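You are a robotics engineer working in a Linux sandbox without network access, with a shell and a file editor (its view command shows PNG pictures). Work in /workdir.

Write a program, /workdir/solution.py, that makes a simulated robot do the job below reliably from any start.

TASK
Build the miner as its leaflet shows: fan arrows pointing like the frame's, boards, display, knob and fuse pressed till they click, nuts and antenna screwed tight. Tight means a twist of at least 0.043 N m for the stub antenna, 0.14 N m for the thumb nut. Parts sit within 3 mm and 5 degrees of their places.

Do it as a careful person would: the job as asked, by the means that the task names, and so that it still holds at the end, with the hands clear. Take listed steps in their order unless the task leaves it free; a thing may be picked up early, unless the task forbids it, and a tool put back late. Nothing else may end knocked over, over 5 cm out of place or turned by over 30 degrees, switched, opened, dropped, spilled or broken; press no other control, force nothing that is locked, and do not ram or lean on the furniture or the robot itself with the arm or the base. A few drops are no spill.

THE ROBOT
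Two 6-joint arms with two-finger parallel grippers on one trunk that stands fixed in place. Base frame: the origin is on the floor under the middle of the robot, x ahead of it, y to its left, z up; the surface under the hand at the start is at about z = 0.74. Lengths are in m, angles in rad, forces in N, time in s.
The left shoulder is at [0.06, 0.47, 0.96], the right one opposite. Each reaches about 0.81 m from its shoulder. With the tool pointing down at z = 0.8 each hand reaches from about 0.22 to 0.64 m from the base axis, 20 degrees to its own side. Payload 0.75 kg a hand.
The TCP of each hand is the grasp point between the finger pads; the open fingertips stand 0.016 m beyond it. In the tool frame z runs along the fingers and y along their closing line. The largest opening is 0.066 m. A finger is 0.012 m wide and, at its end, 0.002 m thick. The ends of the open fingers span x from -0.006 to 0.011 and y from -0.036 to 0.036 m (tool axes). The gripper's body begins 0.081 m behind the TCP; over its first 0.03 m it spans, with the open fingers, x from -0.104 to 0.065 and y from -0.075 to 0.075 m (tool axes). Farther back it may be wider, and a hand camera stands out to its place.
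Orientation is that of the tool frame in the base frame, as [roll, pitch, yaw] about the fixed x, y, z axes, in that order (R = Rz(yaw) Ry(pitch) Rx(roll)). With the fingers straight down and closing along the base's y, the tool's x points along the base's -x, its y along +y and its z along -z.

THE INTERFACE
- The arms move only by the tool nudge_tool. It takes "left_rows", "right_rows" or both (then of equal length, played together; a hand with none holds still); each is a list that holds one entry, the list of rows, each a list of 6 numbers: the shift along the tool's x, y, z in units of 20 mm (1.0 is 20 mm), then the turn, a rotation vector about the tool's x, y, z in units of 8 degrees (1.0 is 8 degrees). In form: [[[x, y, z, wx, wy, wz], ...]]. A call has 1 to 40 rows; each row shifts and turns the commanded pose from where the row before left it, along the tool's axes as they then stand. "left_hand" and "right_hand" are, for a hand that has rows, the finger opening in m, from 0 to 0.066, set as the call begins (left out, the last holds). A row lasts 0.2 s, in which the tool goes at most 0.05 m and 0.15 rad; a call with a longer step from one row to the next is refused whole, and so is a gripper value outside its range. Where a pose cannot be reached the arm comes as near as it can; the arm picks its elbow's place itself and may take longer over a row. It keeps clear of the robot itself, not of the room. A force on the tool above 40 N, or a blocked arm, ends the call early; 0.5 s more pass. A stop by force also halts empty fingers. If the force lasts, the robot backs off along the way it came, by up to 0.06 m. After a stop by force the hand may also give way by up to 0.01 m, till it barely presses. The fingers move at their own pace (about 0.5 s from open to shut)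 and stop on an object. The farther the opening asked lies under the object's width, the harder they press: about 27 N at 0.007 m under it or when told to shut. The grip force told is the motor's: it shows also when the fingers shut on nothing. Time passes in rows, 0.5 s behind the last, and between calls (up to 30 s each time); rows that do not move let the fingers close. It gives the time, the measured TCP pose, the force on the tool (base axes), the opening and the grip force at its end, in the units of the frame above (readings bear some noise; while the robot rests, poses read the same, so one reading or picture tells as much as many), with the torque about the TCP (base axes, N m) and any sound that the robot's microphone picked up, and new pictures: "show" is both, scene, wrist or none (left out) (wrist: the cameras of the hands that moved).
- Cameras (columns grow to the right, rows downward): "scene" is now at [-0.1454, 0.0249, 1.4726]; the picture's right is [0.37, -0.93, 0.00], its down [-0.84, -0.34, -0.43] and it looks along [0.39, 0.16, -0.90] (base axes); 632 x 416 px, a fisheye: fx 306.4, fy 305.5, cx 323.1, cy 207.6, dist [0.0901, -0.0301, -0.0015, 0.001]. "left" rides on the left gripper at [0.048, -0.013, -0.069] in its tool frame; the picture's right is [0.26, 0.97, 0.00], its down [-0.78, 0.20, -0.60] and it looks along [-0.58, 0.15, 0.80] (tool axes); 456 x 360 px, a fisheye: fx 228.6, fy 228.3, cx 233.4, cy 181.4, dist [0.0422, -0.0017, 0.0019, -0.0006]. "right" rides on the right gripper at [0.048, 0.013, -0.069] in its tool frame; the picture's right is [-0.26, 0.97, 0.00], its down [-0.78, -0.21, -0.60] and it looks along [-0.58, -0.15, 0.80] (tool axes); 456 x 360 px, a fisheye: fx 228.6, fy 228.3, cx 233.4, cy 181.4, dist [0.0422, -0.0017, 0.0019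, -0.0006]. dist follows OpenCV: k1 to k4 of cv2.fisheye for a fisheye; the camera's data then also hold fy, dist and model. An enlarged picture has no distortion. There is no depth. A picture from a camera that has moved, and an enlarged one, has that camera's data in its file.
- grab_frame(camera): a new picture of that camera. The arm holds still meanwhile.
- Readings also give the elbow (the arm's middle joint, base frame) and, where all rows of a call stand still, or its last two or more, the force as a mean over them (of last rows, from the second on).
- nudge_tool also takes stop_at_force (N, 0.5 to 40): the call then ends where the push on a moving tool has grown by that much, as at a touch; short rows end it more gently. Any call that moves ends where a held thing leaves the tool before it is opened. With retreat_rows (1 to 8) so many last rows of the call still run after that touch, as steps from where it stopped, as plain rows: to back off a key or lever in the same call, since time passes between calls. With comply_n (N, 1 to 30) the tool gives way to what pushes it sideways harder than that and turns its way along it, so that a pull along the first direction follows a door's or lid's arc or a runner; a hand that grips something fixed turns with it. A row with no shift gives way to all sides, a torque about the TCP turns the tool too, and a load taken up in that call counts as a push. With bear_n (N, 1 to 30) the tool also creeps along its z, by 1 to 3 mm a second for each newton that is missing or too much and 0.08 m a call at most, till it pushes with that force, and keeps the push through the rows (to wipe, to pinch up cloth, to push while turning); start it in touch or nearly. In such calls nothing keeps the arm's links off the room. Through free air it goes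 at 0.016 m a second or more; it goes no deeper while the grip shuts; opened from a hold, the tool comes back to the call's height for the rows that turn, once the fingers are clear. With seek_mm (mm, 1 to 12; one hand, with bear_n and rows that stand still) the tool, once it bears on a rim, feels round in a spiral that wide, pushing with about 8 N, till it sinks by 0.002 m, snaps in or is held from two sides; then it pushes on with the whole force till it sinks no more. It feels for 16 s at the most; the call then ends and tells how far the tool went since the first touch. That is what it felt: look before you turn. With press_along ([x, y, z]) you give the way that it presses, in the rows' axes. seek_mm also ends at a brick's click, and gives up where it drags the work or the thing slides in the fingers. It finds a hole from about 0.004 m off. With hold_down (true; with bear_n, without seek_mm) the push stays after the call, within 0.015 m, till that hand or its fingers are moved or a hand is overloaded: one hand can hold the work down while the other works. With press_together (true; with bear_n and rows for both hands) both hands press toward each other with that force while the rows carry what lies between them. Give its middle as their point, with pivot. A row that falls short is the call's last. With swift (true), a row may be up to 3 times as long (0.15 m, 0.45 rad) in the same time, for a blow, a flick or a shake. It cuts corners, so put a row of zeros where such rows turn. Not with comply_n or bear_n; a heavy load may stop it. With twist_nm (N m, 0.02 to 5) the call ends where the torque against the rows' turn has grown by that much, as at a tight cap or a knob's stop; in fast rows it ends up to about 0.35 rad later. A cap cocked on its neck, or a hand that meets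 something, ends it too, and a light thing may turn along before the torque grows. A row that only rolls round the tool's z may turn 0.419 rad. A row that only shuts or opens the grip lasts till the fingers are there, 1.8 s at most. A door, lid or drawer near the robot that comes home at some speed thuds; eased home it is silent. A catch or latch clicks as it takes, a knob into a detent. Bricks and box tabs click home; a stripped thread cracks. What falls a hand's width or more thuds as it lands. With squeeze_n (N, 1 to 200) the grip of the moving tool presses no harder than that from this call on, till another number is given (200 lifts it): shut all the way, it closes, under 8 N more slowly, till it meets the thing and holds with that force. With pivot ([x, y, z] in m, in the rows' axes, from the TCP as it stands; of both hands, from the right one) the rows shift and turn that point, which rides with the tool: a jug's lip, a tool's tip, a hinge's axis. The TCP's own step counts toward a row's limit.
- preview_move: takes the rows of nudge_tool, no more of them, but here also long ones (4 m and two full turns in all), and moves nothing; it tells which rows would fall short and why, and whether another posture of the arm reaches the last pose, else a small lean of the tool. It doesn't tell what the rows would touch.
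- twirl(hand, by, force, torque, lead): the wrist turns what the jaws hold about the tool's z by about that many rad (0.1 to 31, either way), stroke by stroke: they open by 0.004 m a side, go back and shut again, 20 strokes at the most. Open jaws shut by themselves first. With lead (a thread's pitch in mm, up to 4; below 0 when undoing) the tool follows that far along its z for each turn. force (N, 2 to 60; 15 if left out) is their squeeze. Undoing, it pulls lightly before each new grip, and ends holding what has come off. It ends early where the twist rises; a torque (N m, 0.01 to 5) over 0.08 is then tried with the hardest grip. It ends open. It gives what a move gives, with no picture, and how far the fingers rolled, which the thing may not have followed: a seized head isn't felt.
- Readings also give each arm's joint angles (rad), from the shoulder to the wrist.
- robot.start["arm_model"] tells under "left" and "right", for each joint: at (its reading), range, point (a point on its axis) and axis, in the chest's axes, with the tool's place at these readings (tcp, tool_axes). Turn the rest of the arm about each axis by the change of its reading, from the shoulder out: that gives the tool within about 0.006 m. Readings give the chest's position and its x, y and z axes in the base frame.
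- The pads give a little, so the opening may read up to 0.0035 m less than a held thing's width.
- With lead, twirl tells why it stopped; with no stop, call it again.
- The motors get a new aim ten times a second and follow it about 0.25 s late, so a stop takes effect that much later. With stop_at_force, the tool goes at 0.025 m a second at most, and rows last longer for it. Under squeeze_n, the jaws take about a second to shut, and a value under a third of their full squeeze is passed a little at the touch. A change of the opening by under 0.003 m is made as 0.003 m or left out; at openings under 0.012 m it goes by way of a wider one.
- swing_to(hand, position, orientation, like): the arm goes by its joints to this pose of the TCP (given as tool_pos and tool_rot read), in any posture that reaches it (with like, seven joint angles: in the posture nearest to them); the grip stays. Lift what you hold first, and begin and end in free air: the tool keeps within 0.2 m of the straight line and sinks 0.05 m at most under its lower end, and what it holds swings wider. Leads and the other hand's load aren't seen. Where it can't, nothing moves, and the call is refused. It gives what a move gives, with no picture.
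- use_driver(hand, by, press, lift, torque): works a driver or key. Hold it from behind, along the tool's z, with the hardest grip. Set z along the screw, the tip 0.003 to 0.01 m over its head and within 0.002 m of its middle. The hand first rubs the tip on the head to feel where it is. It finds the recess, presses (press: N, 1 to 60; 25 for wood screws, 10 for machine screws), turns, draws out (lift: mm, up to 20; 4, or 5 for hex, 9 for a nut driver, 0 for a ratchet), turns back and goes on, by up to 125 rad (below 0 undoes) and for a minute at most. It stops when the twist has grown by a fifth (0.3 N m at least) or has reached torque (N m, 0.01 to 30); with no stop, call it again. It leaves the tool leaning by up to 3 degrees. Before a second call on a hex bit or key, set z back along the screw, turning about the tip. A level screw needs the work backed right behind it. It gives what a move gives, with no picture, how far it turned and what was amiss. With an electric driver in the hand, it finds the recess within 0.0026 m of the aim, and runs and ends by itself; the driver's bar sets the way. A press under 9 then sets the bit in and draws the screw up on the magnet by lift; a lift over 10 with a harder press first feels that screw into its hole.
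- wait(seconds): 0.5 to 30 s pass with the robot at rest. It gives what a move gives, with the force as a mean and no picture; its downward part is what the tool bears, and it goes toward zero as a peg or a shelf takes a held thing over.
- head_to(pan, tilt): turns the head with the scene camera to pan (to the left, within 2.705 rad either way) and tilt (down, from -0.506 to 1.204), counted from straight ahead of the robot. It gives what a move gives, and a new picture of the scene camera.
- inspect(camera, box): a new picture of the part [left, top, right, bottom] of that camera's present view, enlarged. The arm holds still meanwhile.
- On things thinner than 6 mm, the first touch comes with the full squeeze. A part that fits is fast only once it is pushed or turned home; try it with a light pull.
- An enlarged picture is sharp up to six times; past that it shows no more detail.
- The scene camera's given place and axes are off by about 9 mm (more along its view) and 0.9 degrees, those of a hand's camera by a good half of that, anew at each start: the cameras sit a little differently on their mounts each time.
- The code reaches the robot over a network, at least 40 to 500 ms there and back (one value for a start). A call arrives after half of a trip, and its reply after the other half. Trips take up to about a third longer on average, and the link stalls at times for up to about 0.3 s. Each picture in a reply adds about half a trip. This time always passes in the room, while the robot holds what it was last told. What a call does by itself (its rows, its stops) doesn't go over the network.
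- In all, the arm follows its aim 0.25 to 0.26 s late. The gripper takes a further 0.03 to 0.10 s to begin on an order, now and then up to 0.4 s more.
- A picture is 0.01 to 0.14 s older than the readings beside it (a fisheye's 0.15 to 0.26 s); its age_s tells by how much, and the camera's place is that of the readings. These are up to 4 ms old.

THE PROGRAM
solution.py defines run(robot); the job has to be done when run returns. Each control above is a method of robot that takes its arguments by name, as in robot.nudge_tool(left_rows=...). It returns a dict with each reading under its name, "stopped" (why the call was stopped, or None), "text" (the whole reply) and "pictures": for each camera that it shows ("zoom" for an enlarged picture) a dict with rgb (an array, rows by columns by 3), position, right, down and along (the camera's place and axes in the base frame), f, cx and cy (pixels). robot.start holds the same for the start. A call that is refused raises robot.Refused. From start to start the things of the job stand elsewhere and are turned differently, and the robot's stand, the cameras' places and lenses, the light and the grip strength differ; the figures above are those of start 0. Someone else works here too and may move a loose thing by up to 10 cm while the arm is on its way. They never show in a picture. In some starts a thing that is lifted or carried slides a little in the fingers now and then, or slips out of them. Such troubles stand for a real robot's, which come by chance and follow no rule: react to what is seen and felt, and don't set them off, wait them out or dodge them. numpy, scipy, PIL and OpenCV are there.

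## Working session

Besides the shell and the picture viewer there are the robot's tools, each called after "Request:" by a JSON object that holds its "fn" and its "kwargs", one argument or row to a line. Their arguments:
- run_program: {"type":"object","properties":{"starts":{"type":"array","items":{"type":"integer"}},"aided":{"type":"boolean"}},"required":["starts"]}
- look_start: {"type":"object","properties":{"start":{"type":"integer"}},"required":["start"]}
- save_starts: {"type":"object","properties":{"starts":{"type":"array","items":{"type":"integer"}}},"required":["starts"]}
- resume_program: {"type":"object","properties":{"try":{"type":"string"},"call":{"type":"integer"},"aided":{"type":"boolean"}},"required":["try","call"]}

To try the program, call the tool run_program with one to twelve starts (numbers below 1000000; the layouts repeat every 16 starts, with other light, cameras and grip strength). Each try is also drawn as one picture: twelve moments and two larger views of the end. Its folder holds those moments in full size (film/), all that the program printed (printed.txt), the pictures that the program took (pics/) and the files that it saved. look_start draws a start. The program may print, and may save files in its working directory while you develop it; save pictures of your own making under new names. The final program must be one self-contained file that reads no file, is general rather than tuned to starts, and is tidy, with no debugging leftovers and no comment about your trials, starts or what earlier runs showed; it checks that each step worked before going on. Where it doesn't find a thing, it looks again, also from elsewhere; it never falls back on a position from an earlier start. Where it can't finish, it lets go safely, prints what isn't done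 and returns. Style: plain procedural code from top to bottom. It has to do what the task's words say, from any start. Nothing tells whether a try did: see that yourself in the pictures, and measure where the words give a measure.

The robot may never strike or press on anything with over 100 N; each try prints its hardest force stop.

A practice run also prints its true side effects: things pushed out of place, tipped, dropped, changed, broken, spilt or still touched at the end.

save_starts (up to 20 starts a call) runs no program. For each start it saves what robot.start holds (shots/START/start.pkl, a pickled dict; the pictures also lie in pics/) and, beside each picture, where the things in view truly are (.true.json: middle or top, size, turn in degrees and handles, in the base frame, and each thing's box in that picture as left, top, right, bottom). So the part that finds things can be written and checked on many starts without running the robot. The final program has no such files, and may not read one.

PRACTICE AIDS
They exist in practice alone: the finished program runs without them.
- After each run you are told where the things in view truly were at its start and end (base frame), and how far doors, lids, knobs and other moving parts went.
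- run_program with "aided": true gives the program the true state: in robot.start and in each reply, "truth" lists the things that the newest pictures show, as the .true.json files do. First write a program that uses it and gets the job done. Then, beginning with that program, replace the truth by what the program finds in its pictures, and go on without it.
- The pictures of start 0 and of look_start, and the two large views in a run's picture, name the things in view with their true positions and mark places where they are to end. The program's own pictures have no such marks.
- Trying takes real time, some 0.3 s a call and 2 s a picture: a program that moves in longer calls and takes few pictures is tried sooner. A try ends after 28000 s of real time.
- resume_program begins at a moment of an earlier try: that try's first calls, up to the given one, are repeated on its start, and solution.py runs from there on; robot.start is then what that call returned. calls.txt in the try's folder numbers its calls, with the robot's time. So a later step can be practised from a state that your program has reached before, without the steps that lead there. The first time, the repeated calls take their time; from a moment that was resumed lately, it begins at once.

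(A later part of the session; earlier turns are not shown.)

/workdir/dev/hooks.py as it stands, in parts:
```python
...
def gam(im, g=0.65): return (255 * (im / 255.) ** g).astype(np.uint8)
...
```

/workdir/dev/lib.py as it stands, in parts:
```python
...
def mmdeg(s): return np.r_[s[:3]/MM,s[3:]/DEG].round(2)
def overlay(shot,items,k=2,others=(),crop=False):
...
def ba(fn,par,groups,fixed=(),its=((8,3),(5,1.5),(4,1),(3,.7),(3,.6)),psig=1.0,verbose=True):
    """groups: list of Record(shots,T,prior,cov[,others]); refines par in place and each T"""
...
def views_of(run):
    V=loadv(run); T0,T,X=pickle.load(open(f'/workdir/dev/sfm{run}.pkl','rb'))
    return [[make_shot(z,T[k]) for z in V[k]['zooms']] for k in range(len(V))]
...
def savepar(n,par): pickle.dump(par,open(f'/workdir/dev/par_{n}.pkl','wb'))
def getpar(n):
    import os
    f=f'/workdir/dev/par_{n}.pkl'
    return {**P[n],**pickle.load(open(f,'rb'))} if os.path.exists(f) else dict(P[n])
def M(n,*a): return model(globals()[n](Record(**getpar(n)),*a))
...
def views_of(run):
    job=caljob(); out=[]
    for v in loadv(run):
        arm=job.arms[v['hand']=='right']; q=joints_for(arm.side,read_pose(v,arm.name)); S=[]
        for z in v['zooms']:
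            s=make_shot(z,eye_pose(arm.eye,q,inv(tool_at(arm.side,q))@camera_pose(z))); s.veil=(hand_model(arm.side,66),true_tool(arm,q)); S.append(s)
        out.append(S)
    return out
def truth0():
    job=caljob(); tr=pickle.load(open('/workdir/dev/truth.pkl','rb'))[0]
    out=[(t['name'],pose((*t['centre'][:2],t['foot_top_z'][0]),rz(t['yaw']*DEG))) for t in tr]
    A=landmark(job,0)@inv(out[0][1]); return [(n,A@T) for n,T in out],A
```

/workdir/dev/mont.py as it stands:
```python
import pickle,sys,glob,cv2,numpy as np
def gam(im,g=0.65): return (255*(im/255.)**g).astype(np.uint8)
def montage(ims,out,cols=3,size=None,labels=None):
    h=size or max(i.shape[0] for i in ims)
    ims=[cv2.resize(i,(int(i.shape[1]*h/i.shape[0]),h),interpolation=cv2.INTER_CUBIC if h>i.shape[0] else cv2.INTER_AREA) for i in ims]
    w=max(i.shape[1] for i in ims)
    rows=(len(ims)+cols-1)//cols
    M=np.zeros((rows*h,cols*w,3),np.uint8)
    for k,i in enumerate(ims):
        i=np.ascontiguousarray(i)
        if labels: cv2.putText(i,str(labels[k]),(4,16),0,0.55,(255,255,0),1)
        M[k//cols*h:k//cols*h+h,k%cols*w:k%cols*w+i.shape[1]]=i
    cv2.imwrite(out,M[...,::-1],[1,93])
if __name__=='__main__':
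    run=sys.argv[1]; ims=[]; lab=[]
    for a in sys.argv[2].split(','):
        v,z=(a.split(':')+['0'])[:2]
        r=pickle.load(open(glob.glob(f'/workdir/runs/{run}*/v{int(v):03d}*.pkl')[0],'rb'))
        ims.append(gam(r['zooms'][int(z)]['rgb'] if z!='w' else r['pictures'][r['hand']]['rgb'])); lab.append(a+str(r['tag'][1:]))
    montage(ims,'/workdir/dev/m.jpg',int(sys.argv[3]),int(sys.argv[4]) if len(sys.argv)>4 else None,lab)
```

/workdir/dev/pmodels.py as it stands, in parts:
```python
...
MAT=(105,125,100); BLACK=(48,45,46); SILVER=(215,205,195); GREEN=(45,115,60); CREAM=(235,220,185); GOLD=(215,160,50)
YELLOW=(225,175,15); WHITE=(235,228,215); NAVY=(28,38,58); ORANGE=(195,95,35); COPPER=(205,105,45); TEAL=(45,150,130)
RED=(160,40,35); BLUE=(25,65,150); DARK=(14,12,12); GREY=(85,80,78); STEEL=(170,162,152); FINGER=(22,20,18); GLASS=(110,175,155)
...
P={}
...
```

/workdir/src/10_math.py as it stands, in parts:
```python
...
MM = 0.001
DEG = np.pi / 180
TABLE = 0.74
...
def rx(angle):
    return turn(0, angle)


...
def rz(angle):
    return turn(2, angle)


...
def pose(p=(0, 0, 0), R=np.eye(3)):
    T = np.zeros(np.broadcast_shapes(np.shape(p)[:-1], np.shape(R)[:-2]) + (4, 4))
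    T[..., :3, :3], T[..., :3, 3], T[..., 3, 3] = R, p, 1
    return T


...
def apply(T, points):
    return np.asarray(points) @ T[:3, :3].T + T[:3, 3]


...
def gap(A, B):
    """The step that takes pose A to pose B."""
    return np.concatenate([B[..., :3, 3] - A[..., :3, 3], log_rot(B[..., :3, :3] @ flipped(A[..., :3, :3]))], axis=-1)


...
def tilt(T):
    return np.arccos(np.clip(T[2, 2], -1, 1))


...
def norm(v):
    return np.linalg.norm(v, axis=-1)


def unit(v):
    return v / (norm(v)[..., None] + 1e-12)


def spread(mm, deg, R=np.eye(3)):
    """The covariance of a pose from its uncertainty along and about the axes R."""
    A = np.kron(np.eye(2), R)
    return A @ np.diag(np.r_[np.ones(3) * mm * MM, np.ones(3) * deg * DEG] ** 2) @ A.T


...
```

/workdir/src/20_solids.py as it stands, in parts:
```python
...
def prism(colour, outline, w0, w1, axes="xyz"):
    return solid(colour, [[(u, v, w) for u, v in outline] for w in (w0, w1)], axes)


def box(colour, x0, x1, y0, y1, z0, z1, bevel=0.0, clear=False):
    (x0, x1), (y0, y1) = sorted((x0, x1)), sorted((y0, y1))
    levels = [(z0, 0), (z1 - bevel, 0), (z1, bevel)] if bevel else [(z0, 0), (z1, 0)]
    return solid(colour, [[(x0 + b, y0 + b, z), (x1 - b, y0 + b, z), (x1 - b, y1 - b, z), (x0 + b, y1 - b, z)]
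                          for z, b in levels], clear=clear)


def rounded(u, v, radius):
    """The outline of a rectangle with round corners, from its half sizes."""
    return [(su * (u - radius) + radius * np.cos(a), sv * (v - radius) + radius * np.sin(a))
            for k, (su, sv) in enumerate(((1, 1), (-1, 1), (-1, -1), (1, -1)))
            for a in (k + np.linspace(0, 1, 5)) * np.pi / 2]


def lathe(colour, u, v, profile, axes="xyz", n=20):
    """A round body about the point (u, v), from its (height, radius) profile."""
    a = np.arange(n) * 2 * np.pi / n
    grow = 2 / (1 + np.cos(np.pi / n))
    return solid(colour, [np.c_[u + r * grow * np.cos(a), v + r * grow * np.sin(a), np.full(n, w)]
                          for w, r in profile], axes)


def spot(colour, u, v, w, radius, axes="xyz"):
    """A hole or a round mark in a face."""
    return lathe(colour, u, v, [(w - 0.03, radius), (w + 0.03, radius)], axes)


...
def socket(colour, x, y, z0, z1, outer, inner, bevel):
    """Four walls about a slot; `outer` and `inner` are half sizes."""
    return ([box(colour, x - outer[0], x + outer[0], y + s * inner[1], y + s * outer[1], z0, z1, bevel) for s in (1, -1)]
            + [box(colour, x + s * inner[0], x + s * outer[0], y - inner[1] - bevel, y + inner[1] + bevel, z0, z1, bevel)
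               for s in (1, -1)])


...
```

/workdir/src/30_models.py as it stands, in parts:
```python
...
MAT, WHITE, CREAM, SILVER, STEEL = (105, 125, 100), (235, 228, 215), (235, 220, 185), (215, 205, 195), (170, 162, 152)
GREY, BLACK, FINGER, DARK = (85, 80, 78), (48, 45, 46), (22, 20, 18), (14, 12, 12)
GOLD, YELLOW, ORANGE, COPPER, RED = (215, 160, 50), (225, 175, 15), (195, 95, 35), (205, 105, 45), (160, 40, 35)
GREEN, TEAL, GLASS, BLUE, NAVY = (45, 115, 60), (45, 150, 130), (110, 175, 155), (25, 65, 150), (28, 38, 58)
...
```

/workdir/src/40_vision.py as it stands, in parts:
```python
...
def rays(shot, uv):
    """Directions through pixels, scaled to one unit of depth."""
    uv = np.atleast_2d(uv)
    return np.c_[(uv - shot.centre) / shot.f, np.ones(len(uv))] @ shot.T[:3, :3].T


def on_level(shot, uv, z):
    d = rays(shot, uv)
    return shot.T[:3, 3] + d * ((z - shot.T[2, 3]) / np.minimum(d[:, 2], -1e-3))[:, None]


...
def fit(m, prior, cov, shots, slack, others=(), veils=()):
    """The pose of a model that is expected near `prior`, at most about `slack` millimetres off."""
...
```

View /workdir/dev/m.jpg

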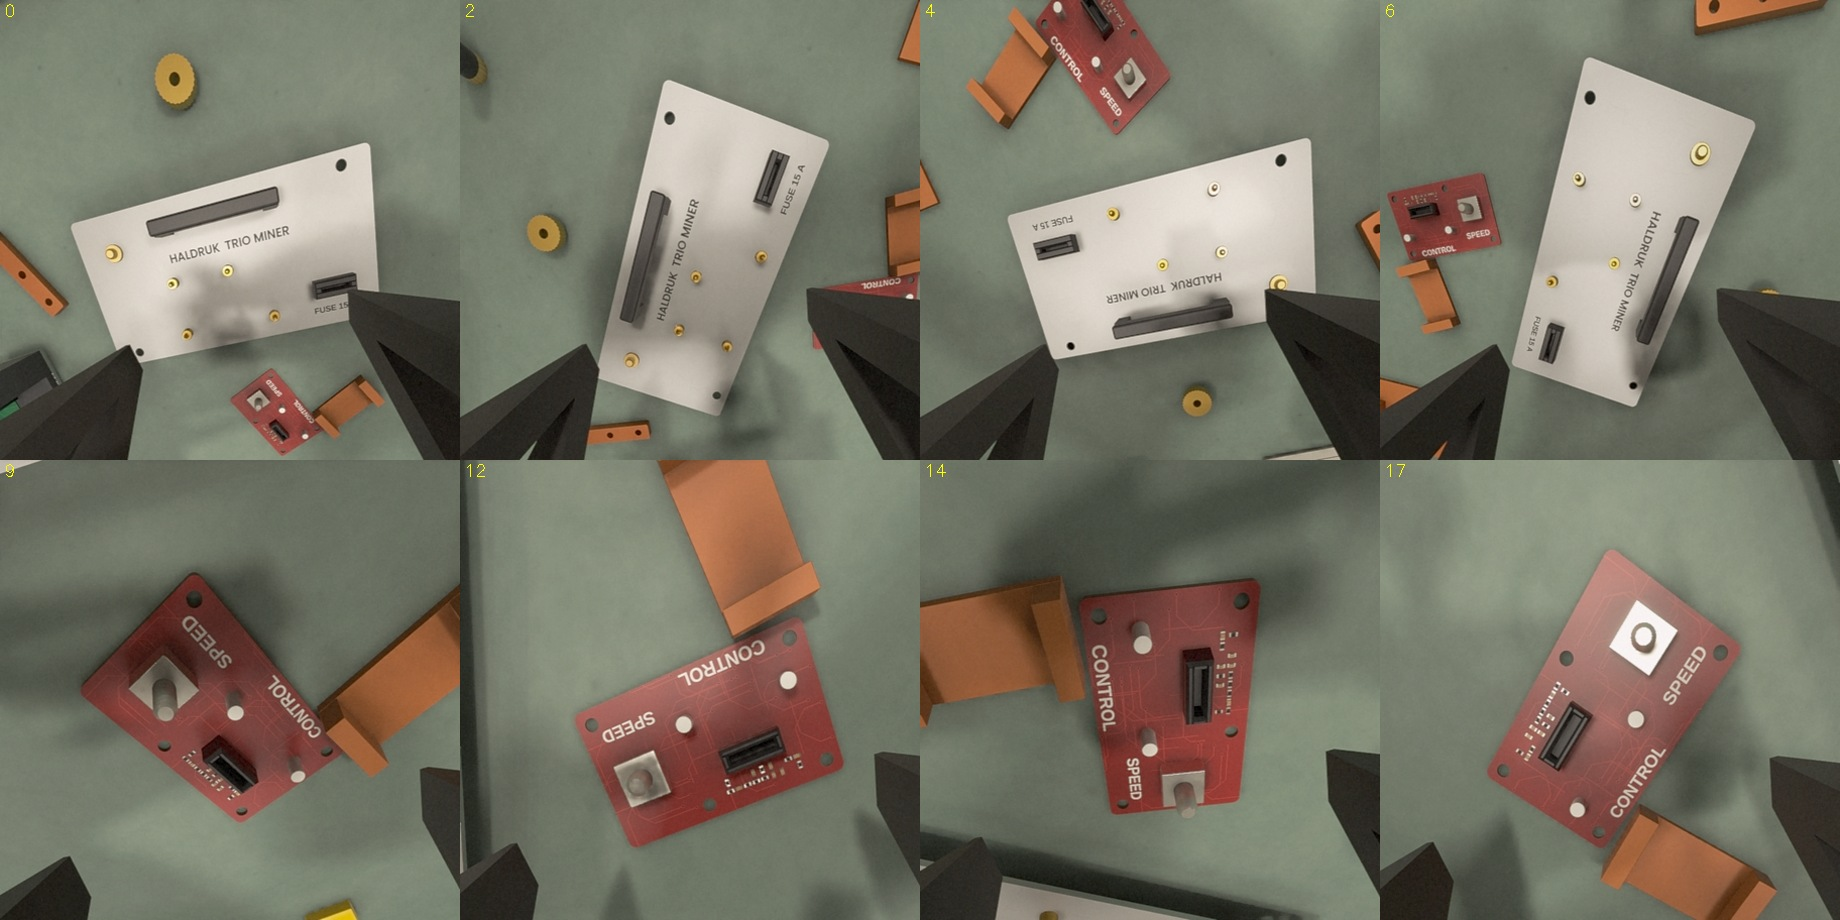

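```bash
cd /workdir/dev && cat >> pmodels.py <<'EOF'
def deck(p):
    S=[prism(SILVER,rounded(85,45,p.r),0,p.t)]+[spot(DARK,a*70,a*38,p.t,p.hr) for a in (1,-1)]
    S+=[box(BLACK,p.hx0,p.hx1,p.hy0,p.hy1,p.hz0,p.hz1,p.hb)]+[box(BLACK,x0,x1,p.hy0,p.hy1,p.t,p.hz0) for x0,x1 in ((p.hx0,p.hx0+p.leg),(p.hx1-p.leg,p.hx1))]
    for x,y in ((-28,16),(6,16),(-28,-16),(28,-16)):
        S+=[lathe(GOLD,p.cx+x,p.cy+y,[(p.t,p.sr),(p.sz,p.sr)]),lathe(GOLD,p.cx+x,p.cy+y,[(p.sz,p.pr),(p.pz-1,p.pr),(p.pz,p.pr2)])]
    S+=[lathe(GOLD,p.jx,p.jy,[(p.t,p.jr),(p.jz,p.jr)]),lathe(GOLD,p.jx,p.jy,[(p.jz,p.kr),(p.kz-1,p.kr),(p.kz,p.kr2)])]
    S+=socket(BLACK,p.fx,p.fy,p.t,p.fz,(p.fa,p.fb),(p.fc,p.fd),p.fv)
    return S
P['deck']=dict(r=3,t=2,hr=2.8,hx0=-33,hx1=33,hy0=26,hy1=34,hz0=20,hz1=28,hb=1,leg=7,cx=-7,cy=-16,sr=2.8,sz=8,pr=1.5,pz=12,pr2=0.8,jx=-64,jy=24,jr=5,jz=4,kr=3,kz=11,kr2=2.3,fx=57,fy=-22,fz=10,fa=11,fb=5,fc=8,fd=1,fv=0.8)
def ctrl(p):
    S=[prism(RED,rounded(32,20,p.r),0,p.t)]+[spot(MAT,x,y,p.t,p.hr) for x,y in ((-28,16),(6,16),(-28,-16),(28,-16))]
    S+=socket(BLACK,p.sx,p.sy,p.t,p.sz,(p.sa,p.sb),(p.sc,p.sd),p.sv)
    S+=[lathe(WHITE,x,p.wy,[(p.t,p.wr),(p.wz,p.wr)]) for x in (p.w0,p.w1)]
    S+=[box(STEEL,p.ex-p.e,p.ex+p.e,p.ey-p.e,p.ey+p.e,p.t,p.ez),lathe(STEEL,p.ex,p.ey,[(p.ez,p.kr),(p.kz-p.kb,p.kr),(p.kz,p.kr2)])]
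    return S
P['ctrl']=dict(r=2,t=1.6,hr=1.8,sx=-10,sy=6,sz=9,sa=8.5,sb=3.3,sc=6,sd=1,sv=0.7,w0=-24,w1=4,wy=-7,wr=2,wz=9,ex=20,ey=2,e=6,ez=7,kr=3,kz=17,kb=1.2,kr2=2)
EOF
cat > r1.py <<'EOF'
from lib import *
S=views_of('009'); tt,A=truth0()
sd=[s for k in range(9) for s in S[k]]; sc=[S[k][0] for k in range(9,19)]
m=M('deck'); f=fit(m,tt[9][1],spread(2,1),[S[k][0] for k in range(9)],2); print(mmdeg(gap(tt[9][1],f.T)),f.score)
p=getpar('deck'); g=Record(shots=sd,T=f.T,prior=f.T,cov=spread(1,1)); md=ba(deck,p,[g],psig=2,fixed=('t',),its=((14,6),(10,4),(8,3),(5,1.5),(4,1),(3,.7))); savepar('deck',p); Td=g.T
m=M('ctrl'); f=fit(m,tt[15][1],spread(2,1),sc,2); print(mmdeg(gap(tt[15][1],f.T)),f.score)
p=getpar('ctrl'); g=Record(shots=sc,T=f.T,prior=f.T,cov=spread(1,1)); mc=ba(ctrl,p,[g],psig=2,fixed=('t',),its=((14,6),(10,4),(8,3),(5,1.5),(4,1),(3,.7))); savepar('ctrl',p); Tc=g.T
pickle.dump((Td,Tc),open('Tdc.pkl','wb'))
montage([overlay(s,[(md,Td)],3) for s in (S[0][1],S[0][2],S[4][1],S[6][2])]+[overlay(s,[(mc,Tc)],3,crop=True) for s in (sc[0],sc[5])],'m.jpg',3,620)
EOF
python3 r1.py
```

```text
[ 0.48  0.5   0.63 -0.08 -0.16 -0.39] 0.620020573706041
r=2.96, hr=2.78, hx0=-33.64, hx1=33.69, hy0=26.28, hy1=33.77, hz0=16.62, hz1=27.73, hb=0.74, leg=7.55, cx=-5.99, cy=-15.92, sr=3.08, sz=8.25, pr=1.39, pz=12.58, pr2=0.14?, jx=-63.99, jy=24.08, jr=4.89, jz=5.04, kr=2.84, kz=10.31, kr2=1.93, fx=59.01, fy=-22.07, fz=12.17, fa=11.67, fb=4.68, fc=8.08, fd=1.10, fv=0.61
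[ 0.47  0.52  0.4  -0.08 -0.02  0.31] 0.4925553777032529
r=2.27, hr=1.68, sx=-10.18, sy=6.21, sz=8.51, sa=8.12, sb=2.89, sc=6.56, sd=1.27, sv=0.89, w0=-24.02, w1=3.96, wy=-7.02, wr=1.93, wz=8.58, ex=19.79, ey=1.89, e=5.96, ez=6.97, kr=2.80, kz=17.19, kb=1.59?, kr2=1.83
```

View /workdir/dev/m.jpg

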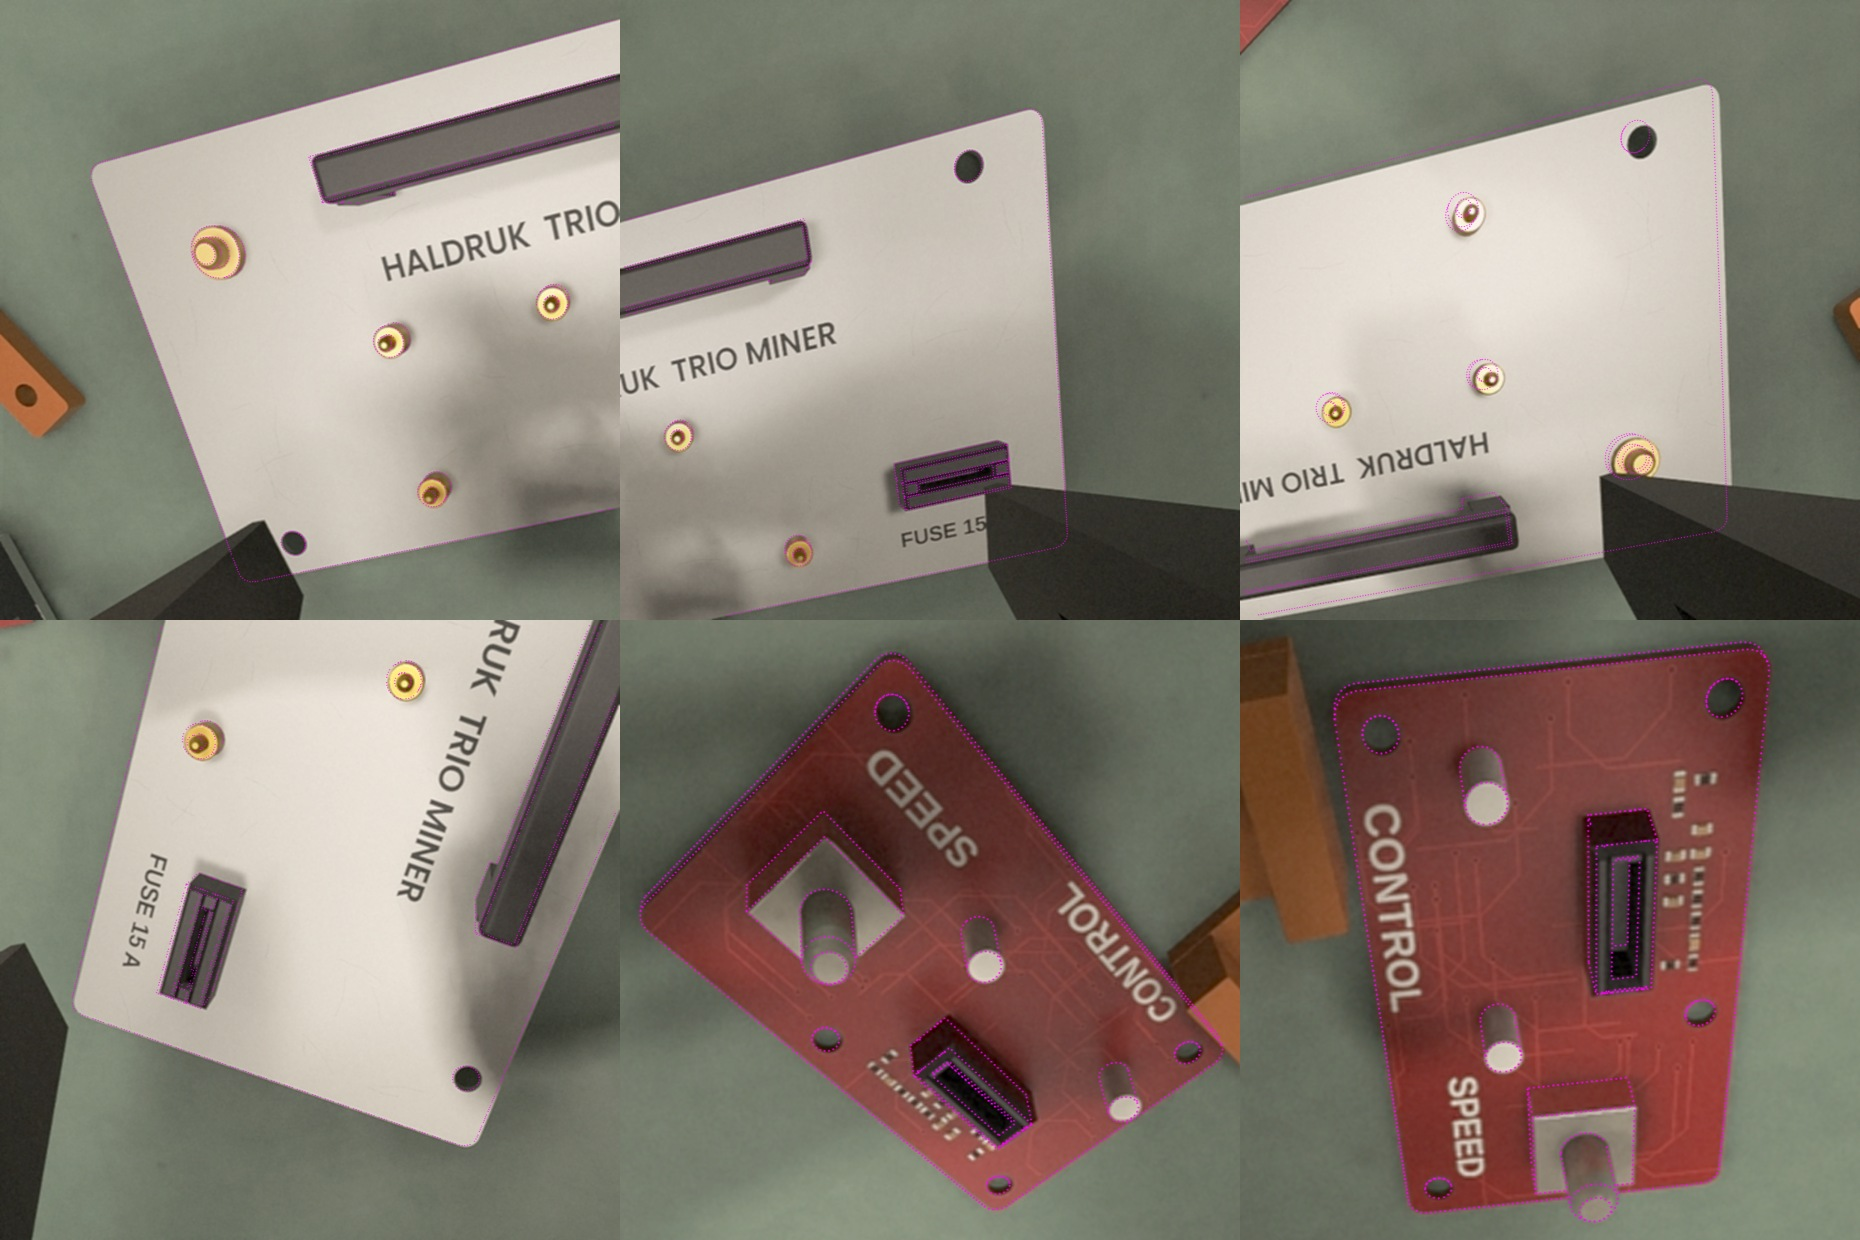

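```bash
cd /workdir/dev && cat > r1.py <<'EOF'
from lib import *
S=views_of('009'); ks=(19,21,23,25,27,30,33,36,41,43,45,47,49,52,54,55,56,58,60,62)
montage([gam(S[k][0].rgb) for k in ks],'m.jpg',5,360,labels=ks)
EOF
python3 r1.py
```

```text
(no output)
```

View /workdir/dev/m.jpg

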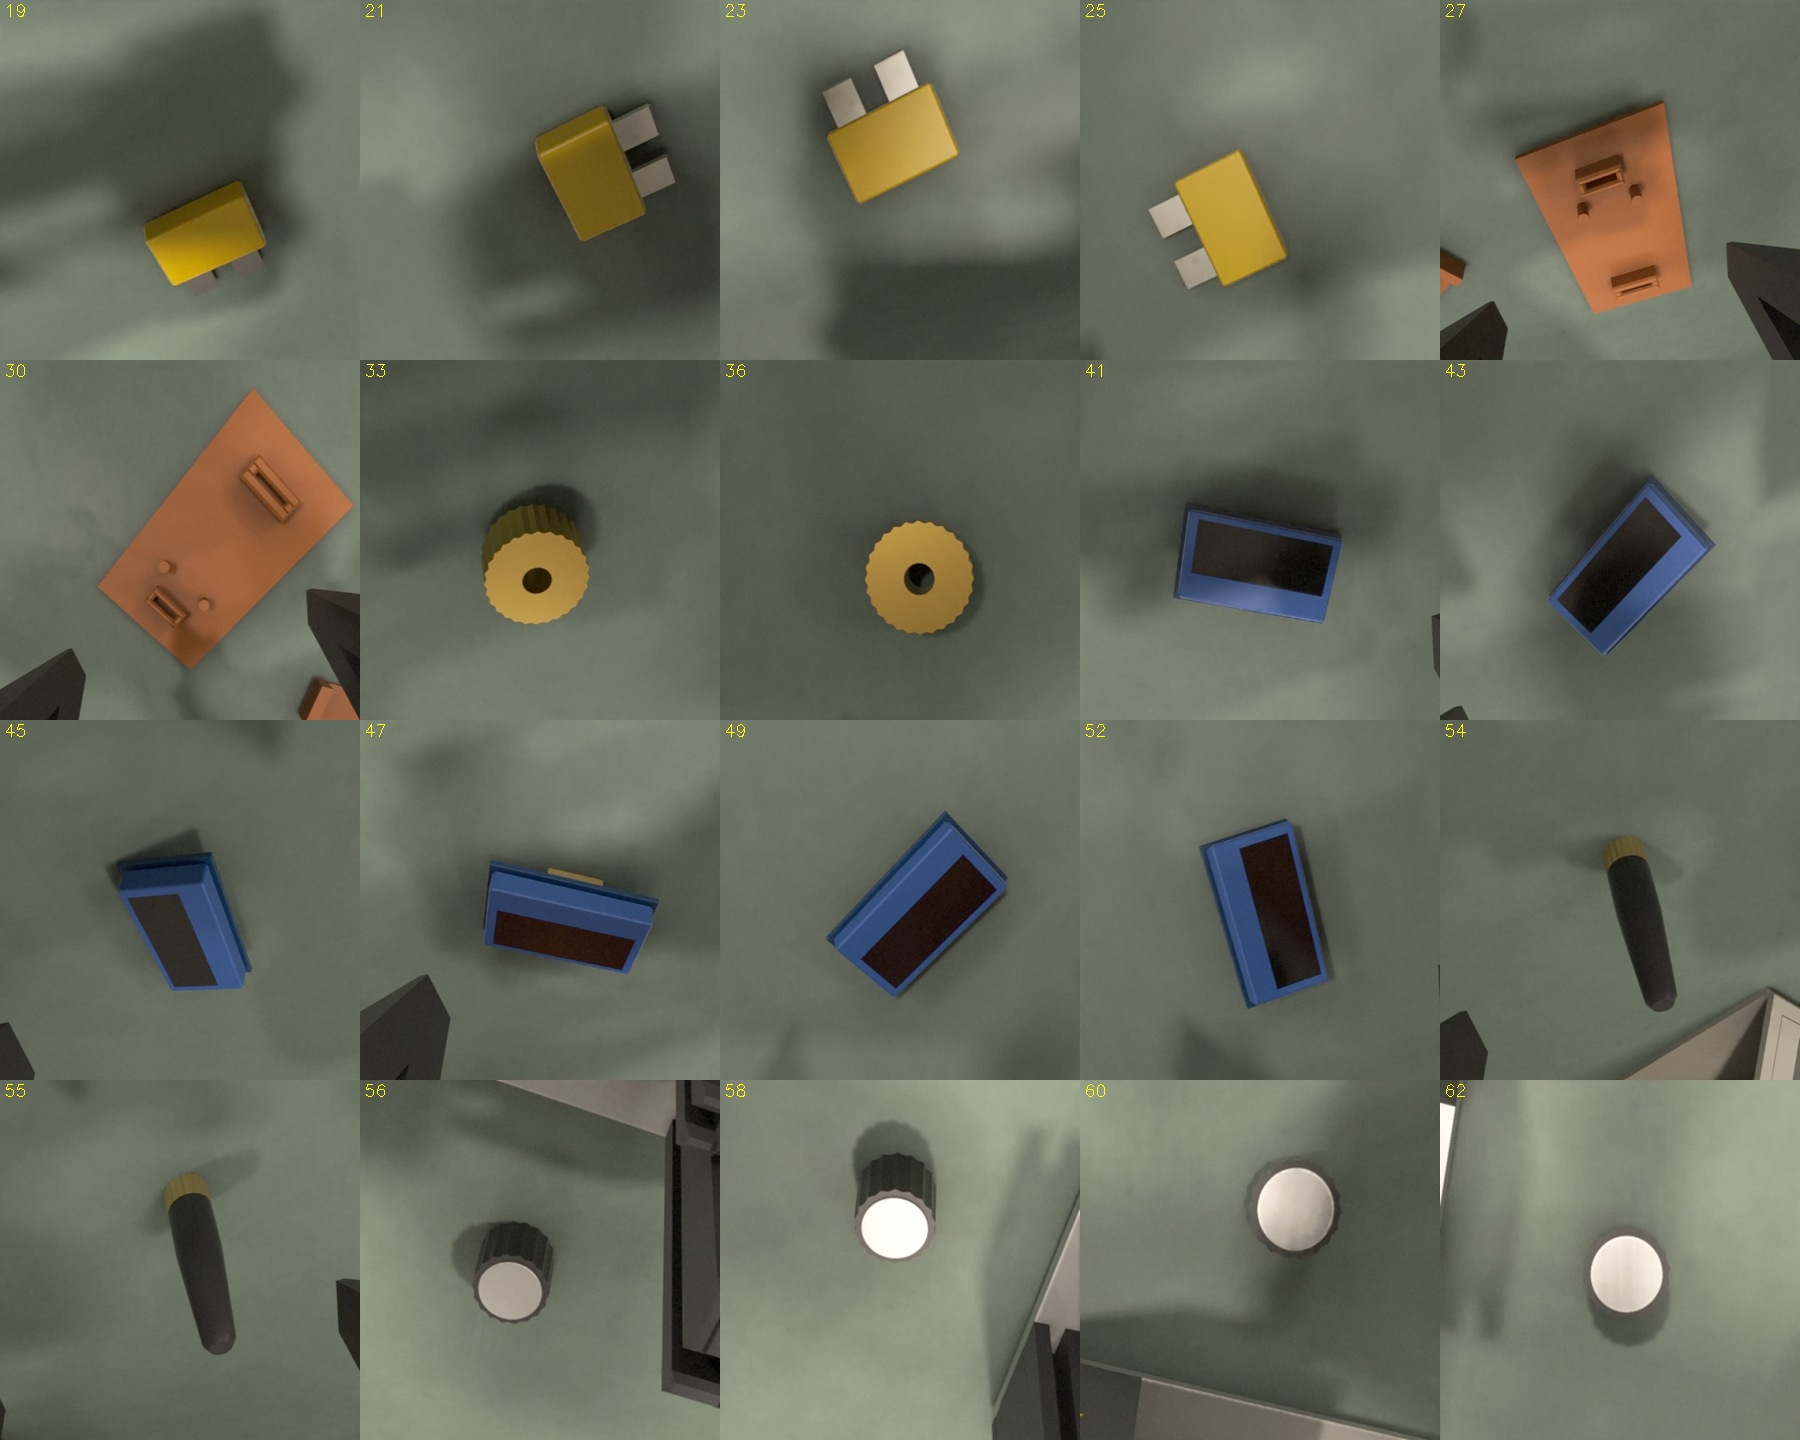

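```bash
cd /workdir/dev && cat >> pmodels.py <<'EOF'
def fuse(p): return [box(YELLOW,-p.x,p.x,-p.y,p.y,p.z0,p.z1,p.b)]+[box(SILVER,a*p.x0,a*p.x1,-p.t,p.t,0,p.z0) for a in (1,-1)]
P['fuse']=dict(x=10,y=3,z0=7,z1=20,b=.5,x0=2,x1=7.5,t=.4)
def nut(p): return [lathe(GOLD,0,0,[(0,p.r),(p.h,p.r)],n=24),spot(DARK,0,0,p.h,p.hr)]
P['nut']=dict(r=9.8,h=13,hr=2.7)
def knob(p): return [lathe(BLACK,0,0,[(0,p.r),(p.h,p.r1)],n=24),lathe(SILVER,0,0,[(p.h,p.c),(p.h1,p.c)],n=24)]
P['knob']=dict(r=7.5,r1=7.5,h=14,c=6.3,h1=14.4)
def antenna(p): return [lathe(GOLD,0,0,[(0,p.r),(p.h,p.r)],n=16),lathe(BLACK,0,0,[(p.h,p.r1),(p.h2,p.r2),(p.h3,p.r3),(p.h4,p.r4)],n=16)]
P['antenna']=dict(r=6,h=9,r1=5.5,h2=28,r2=5.4,h3=53,r3=3.8,h4=56,r4=2)
def display(p): return [box(GOLD,-p.tx,p.tx,p.ty-p.tt,p.ty+p.tt,0,p.z0),box(BLUE,-18,18,-10,10,p.z0,p.z1),box(BLUE,-p.x,p.x,p.y0,p.y1,p.z1,p.z2,p.b),box(DARK,-p.sx,p.sx,p.s0,p.s1,p.z2-.03,p.z2+.03)]
P['display']=dict(tx=6,ty=7,tt=.8,z0=5.8,z1=7.2,x=17,y0=-9,y1=9,z2=12,b=.4,sx=15.3,s0=-8,s1=4)
def holder(p): return [box(ORANGE,-p.x,p.x,-p.y,p.y,0,p.t)]+socket(ORANGE,0,p.fy,p.t,p.fz,(11.6,4.6),(8.1,1.1),.6)+socket(ORANGE,0,p.dy,p.t,p.dz,(8.2,3),(6.5,1.2),.8)+[lathe(ORANGE,a*p.px,p.py,[(p.t,2),(p.dz,2)]) for a in (1,-1)]
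P['holder']=dict(x=25,y=45,t=3,fy=25,fz=13,dy=-32,dz=10,px=9,py=-19)
EOF
cat > r1.py <<'EOF'
from lib import *
S=views_of('009')
def tri(shots):
    A=np.zeros((3,3));b=np.zeros(3)
    for s in shots:
        t=s.tones; d=norm((t-np.median(t.reshape(-1,3),0))*(0.5,1,1))>0.2
        n,lab,st,c=cv2.connectedComponentsWithStats(cv2.morphologyEx(d.astype(np.uint8),cv2.MORPH_OPEN,np.ones((5,5))))
        k=1+np.argmax(st[1:,4]/(30+norm(c[1:]-s.size/2))**2); r=unit(rays(s,c[k])[0]); Pm=np.eye(3)-np.outer(r,r); A+=Pm;b+=Pm@s.T[:3,3]
    return np.linalg.solve(A,b)
out={}; ims=[]
for name,ks,R0,z,n in (('fuse',range(19,27),rx(np.pi/2),3,24),('nut',range(33,41),np.eye(3),6.5,1),('knob',range(56,64),np.eye(3),7,1),('antenna',(54,55),np.eye(3),28,1),('display',range(41,54),rx(19*DEG),8,24),('holder',range(27,33),np.eye(3),6,24)):
    sh=[S[k][0] for k in ks]; m=M(name); c=tri(sh); print(name,c)
    if name=='antenna': c=np.mean([on_level(s,[[s.size[0]*u,s.size[1]*v]],.7445)[0] for s,(u,v) in zip(sh,((.515,.37),(.52,.31)))],0)
    c[2]=TABLE+z*MM
    C=[]
    for a in np.arange(n)*2*np.pi/n:
        T=pose(c,rz(a)@R0)@pose(-m.middle); f=fit(m,T,spread(3,(3,3,8)),sh[::3],6); C.append(f)
    f=max(C,key=lambda f:f.score); f=fit(m,f.T,spread(3,3),sh,2); print(f.score,mmdeg(gap(pose(),f.T)))
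    p=getpar(name); 
    G=[Record(shots=sh,T=f.T,prior=pose((*f.T[:2,3],TABLE)) if n==1 else f.T,cov=spread((3,3,.2),.05) if n==1 else spread(2,2))]
    m=ba(globals()[name],p,G,psig=1.5,its=((14,6),(10,4),(8,3),(5,1.5),(4,1),(3,.7))); savepar(name,p); out[name]=T=G[0].T
    print('  z',(apply(T,m.corners)[:,2].min()-TABLE)/MM,'tilt',tilt(T)/DEG)
    ims+=[overlay(s,[(m,T)],3,crop=True) for s in (sh[0],sh[len(sh)//2])]
pickle.dump(out,open('Tsmall.pkl','wb'))
montage(ims,'m.jpg',4,440)
EOF
python3 r1.py
```

```text
fuse [ 0.256 -0.147  0.739]
0.08491164663659174 [ 238.12 -148.55  735.04   64.36   74.86   74.83]
x=9.37, y=2.44, z0=5.93?, z1=20.77?, b=-0.01, x0=2.22, x1=7.67, t=-0.38?
  z -4.695244722355274 tilt 89.42355173393986
nut [ 0.457 -0.377  0.748]
0.32606719776981385 [ 456.37 -377.49  740.2    -0.75    0.93    0.16]
r=9.75, h=13.17, hr=2.70
  z 0.13212496266534757 tilt 0.01132479509582264
knob [0.341 0.059 0.765]
0.14571350602260214 [336.19  62.75 742.83   1.52   1.13   2.87]
r=7.97, r1=7.81, h=13.27, c=6.53, h1=13.58
  z 0.647928675609255 tilt 0.007685044619379381
antenna [ 0.611 -0.212  0.76 ]
0.05126179861625917 [ 606.4  -216.8   748.22    0.6    -4.99   15.82]
r=6.42, h=7.81, r1=6.41, h2=26.57?, r2=6.23, h3=53.73?, r3=4.32, h4=55.95?, r4=2.96?
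  z -0.04084178546481798 tilt 0.010554017072540217
display [ 0.609 -0.325  0.743]
0.2727538201225612 [ 606.82 -323.7   738.62   20.13   12.06   58.8 ]
tx=6.13, ty=5.74?, tt=-0.00?, z0=7.10, z1=7.04, x=16.72, y0=-8.48, y1=9.68, z2=12.84, b=0.03, sx=14.86, s0=-7.86, s1=3.51
  z 0.05601982937586403 tilt 21.272765324279433
holder [ 0.342 -0.287  0.722]
0.27905040199222825 [ 339.43 -291.95  740.17    0.42   -0.02   89.39]
x=30.07, y=44.24, t=2.28, fy=24.10, fz=11.36?, dy=-36.73, dz=12.71?, px=9.05?, py=-19.04?
  z 0.5162818853275963 tilt 0.13295081174922627
```

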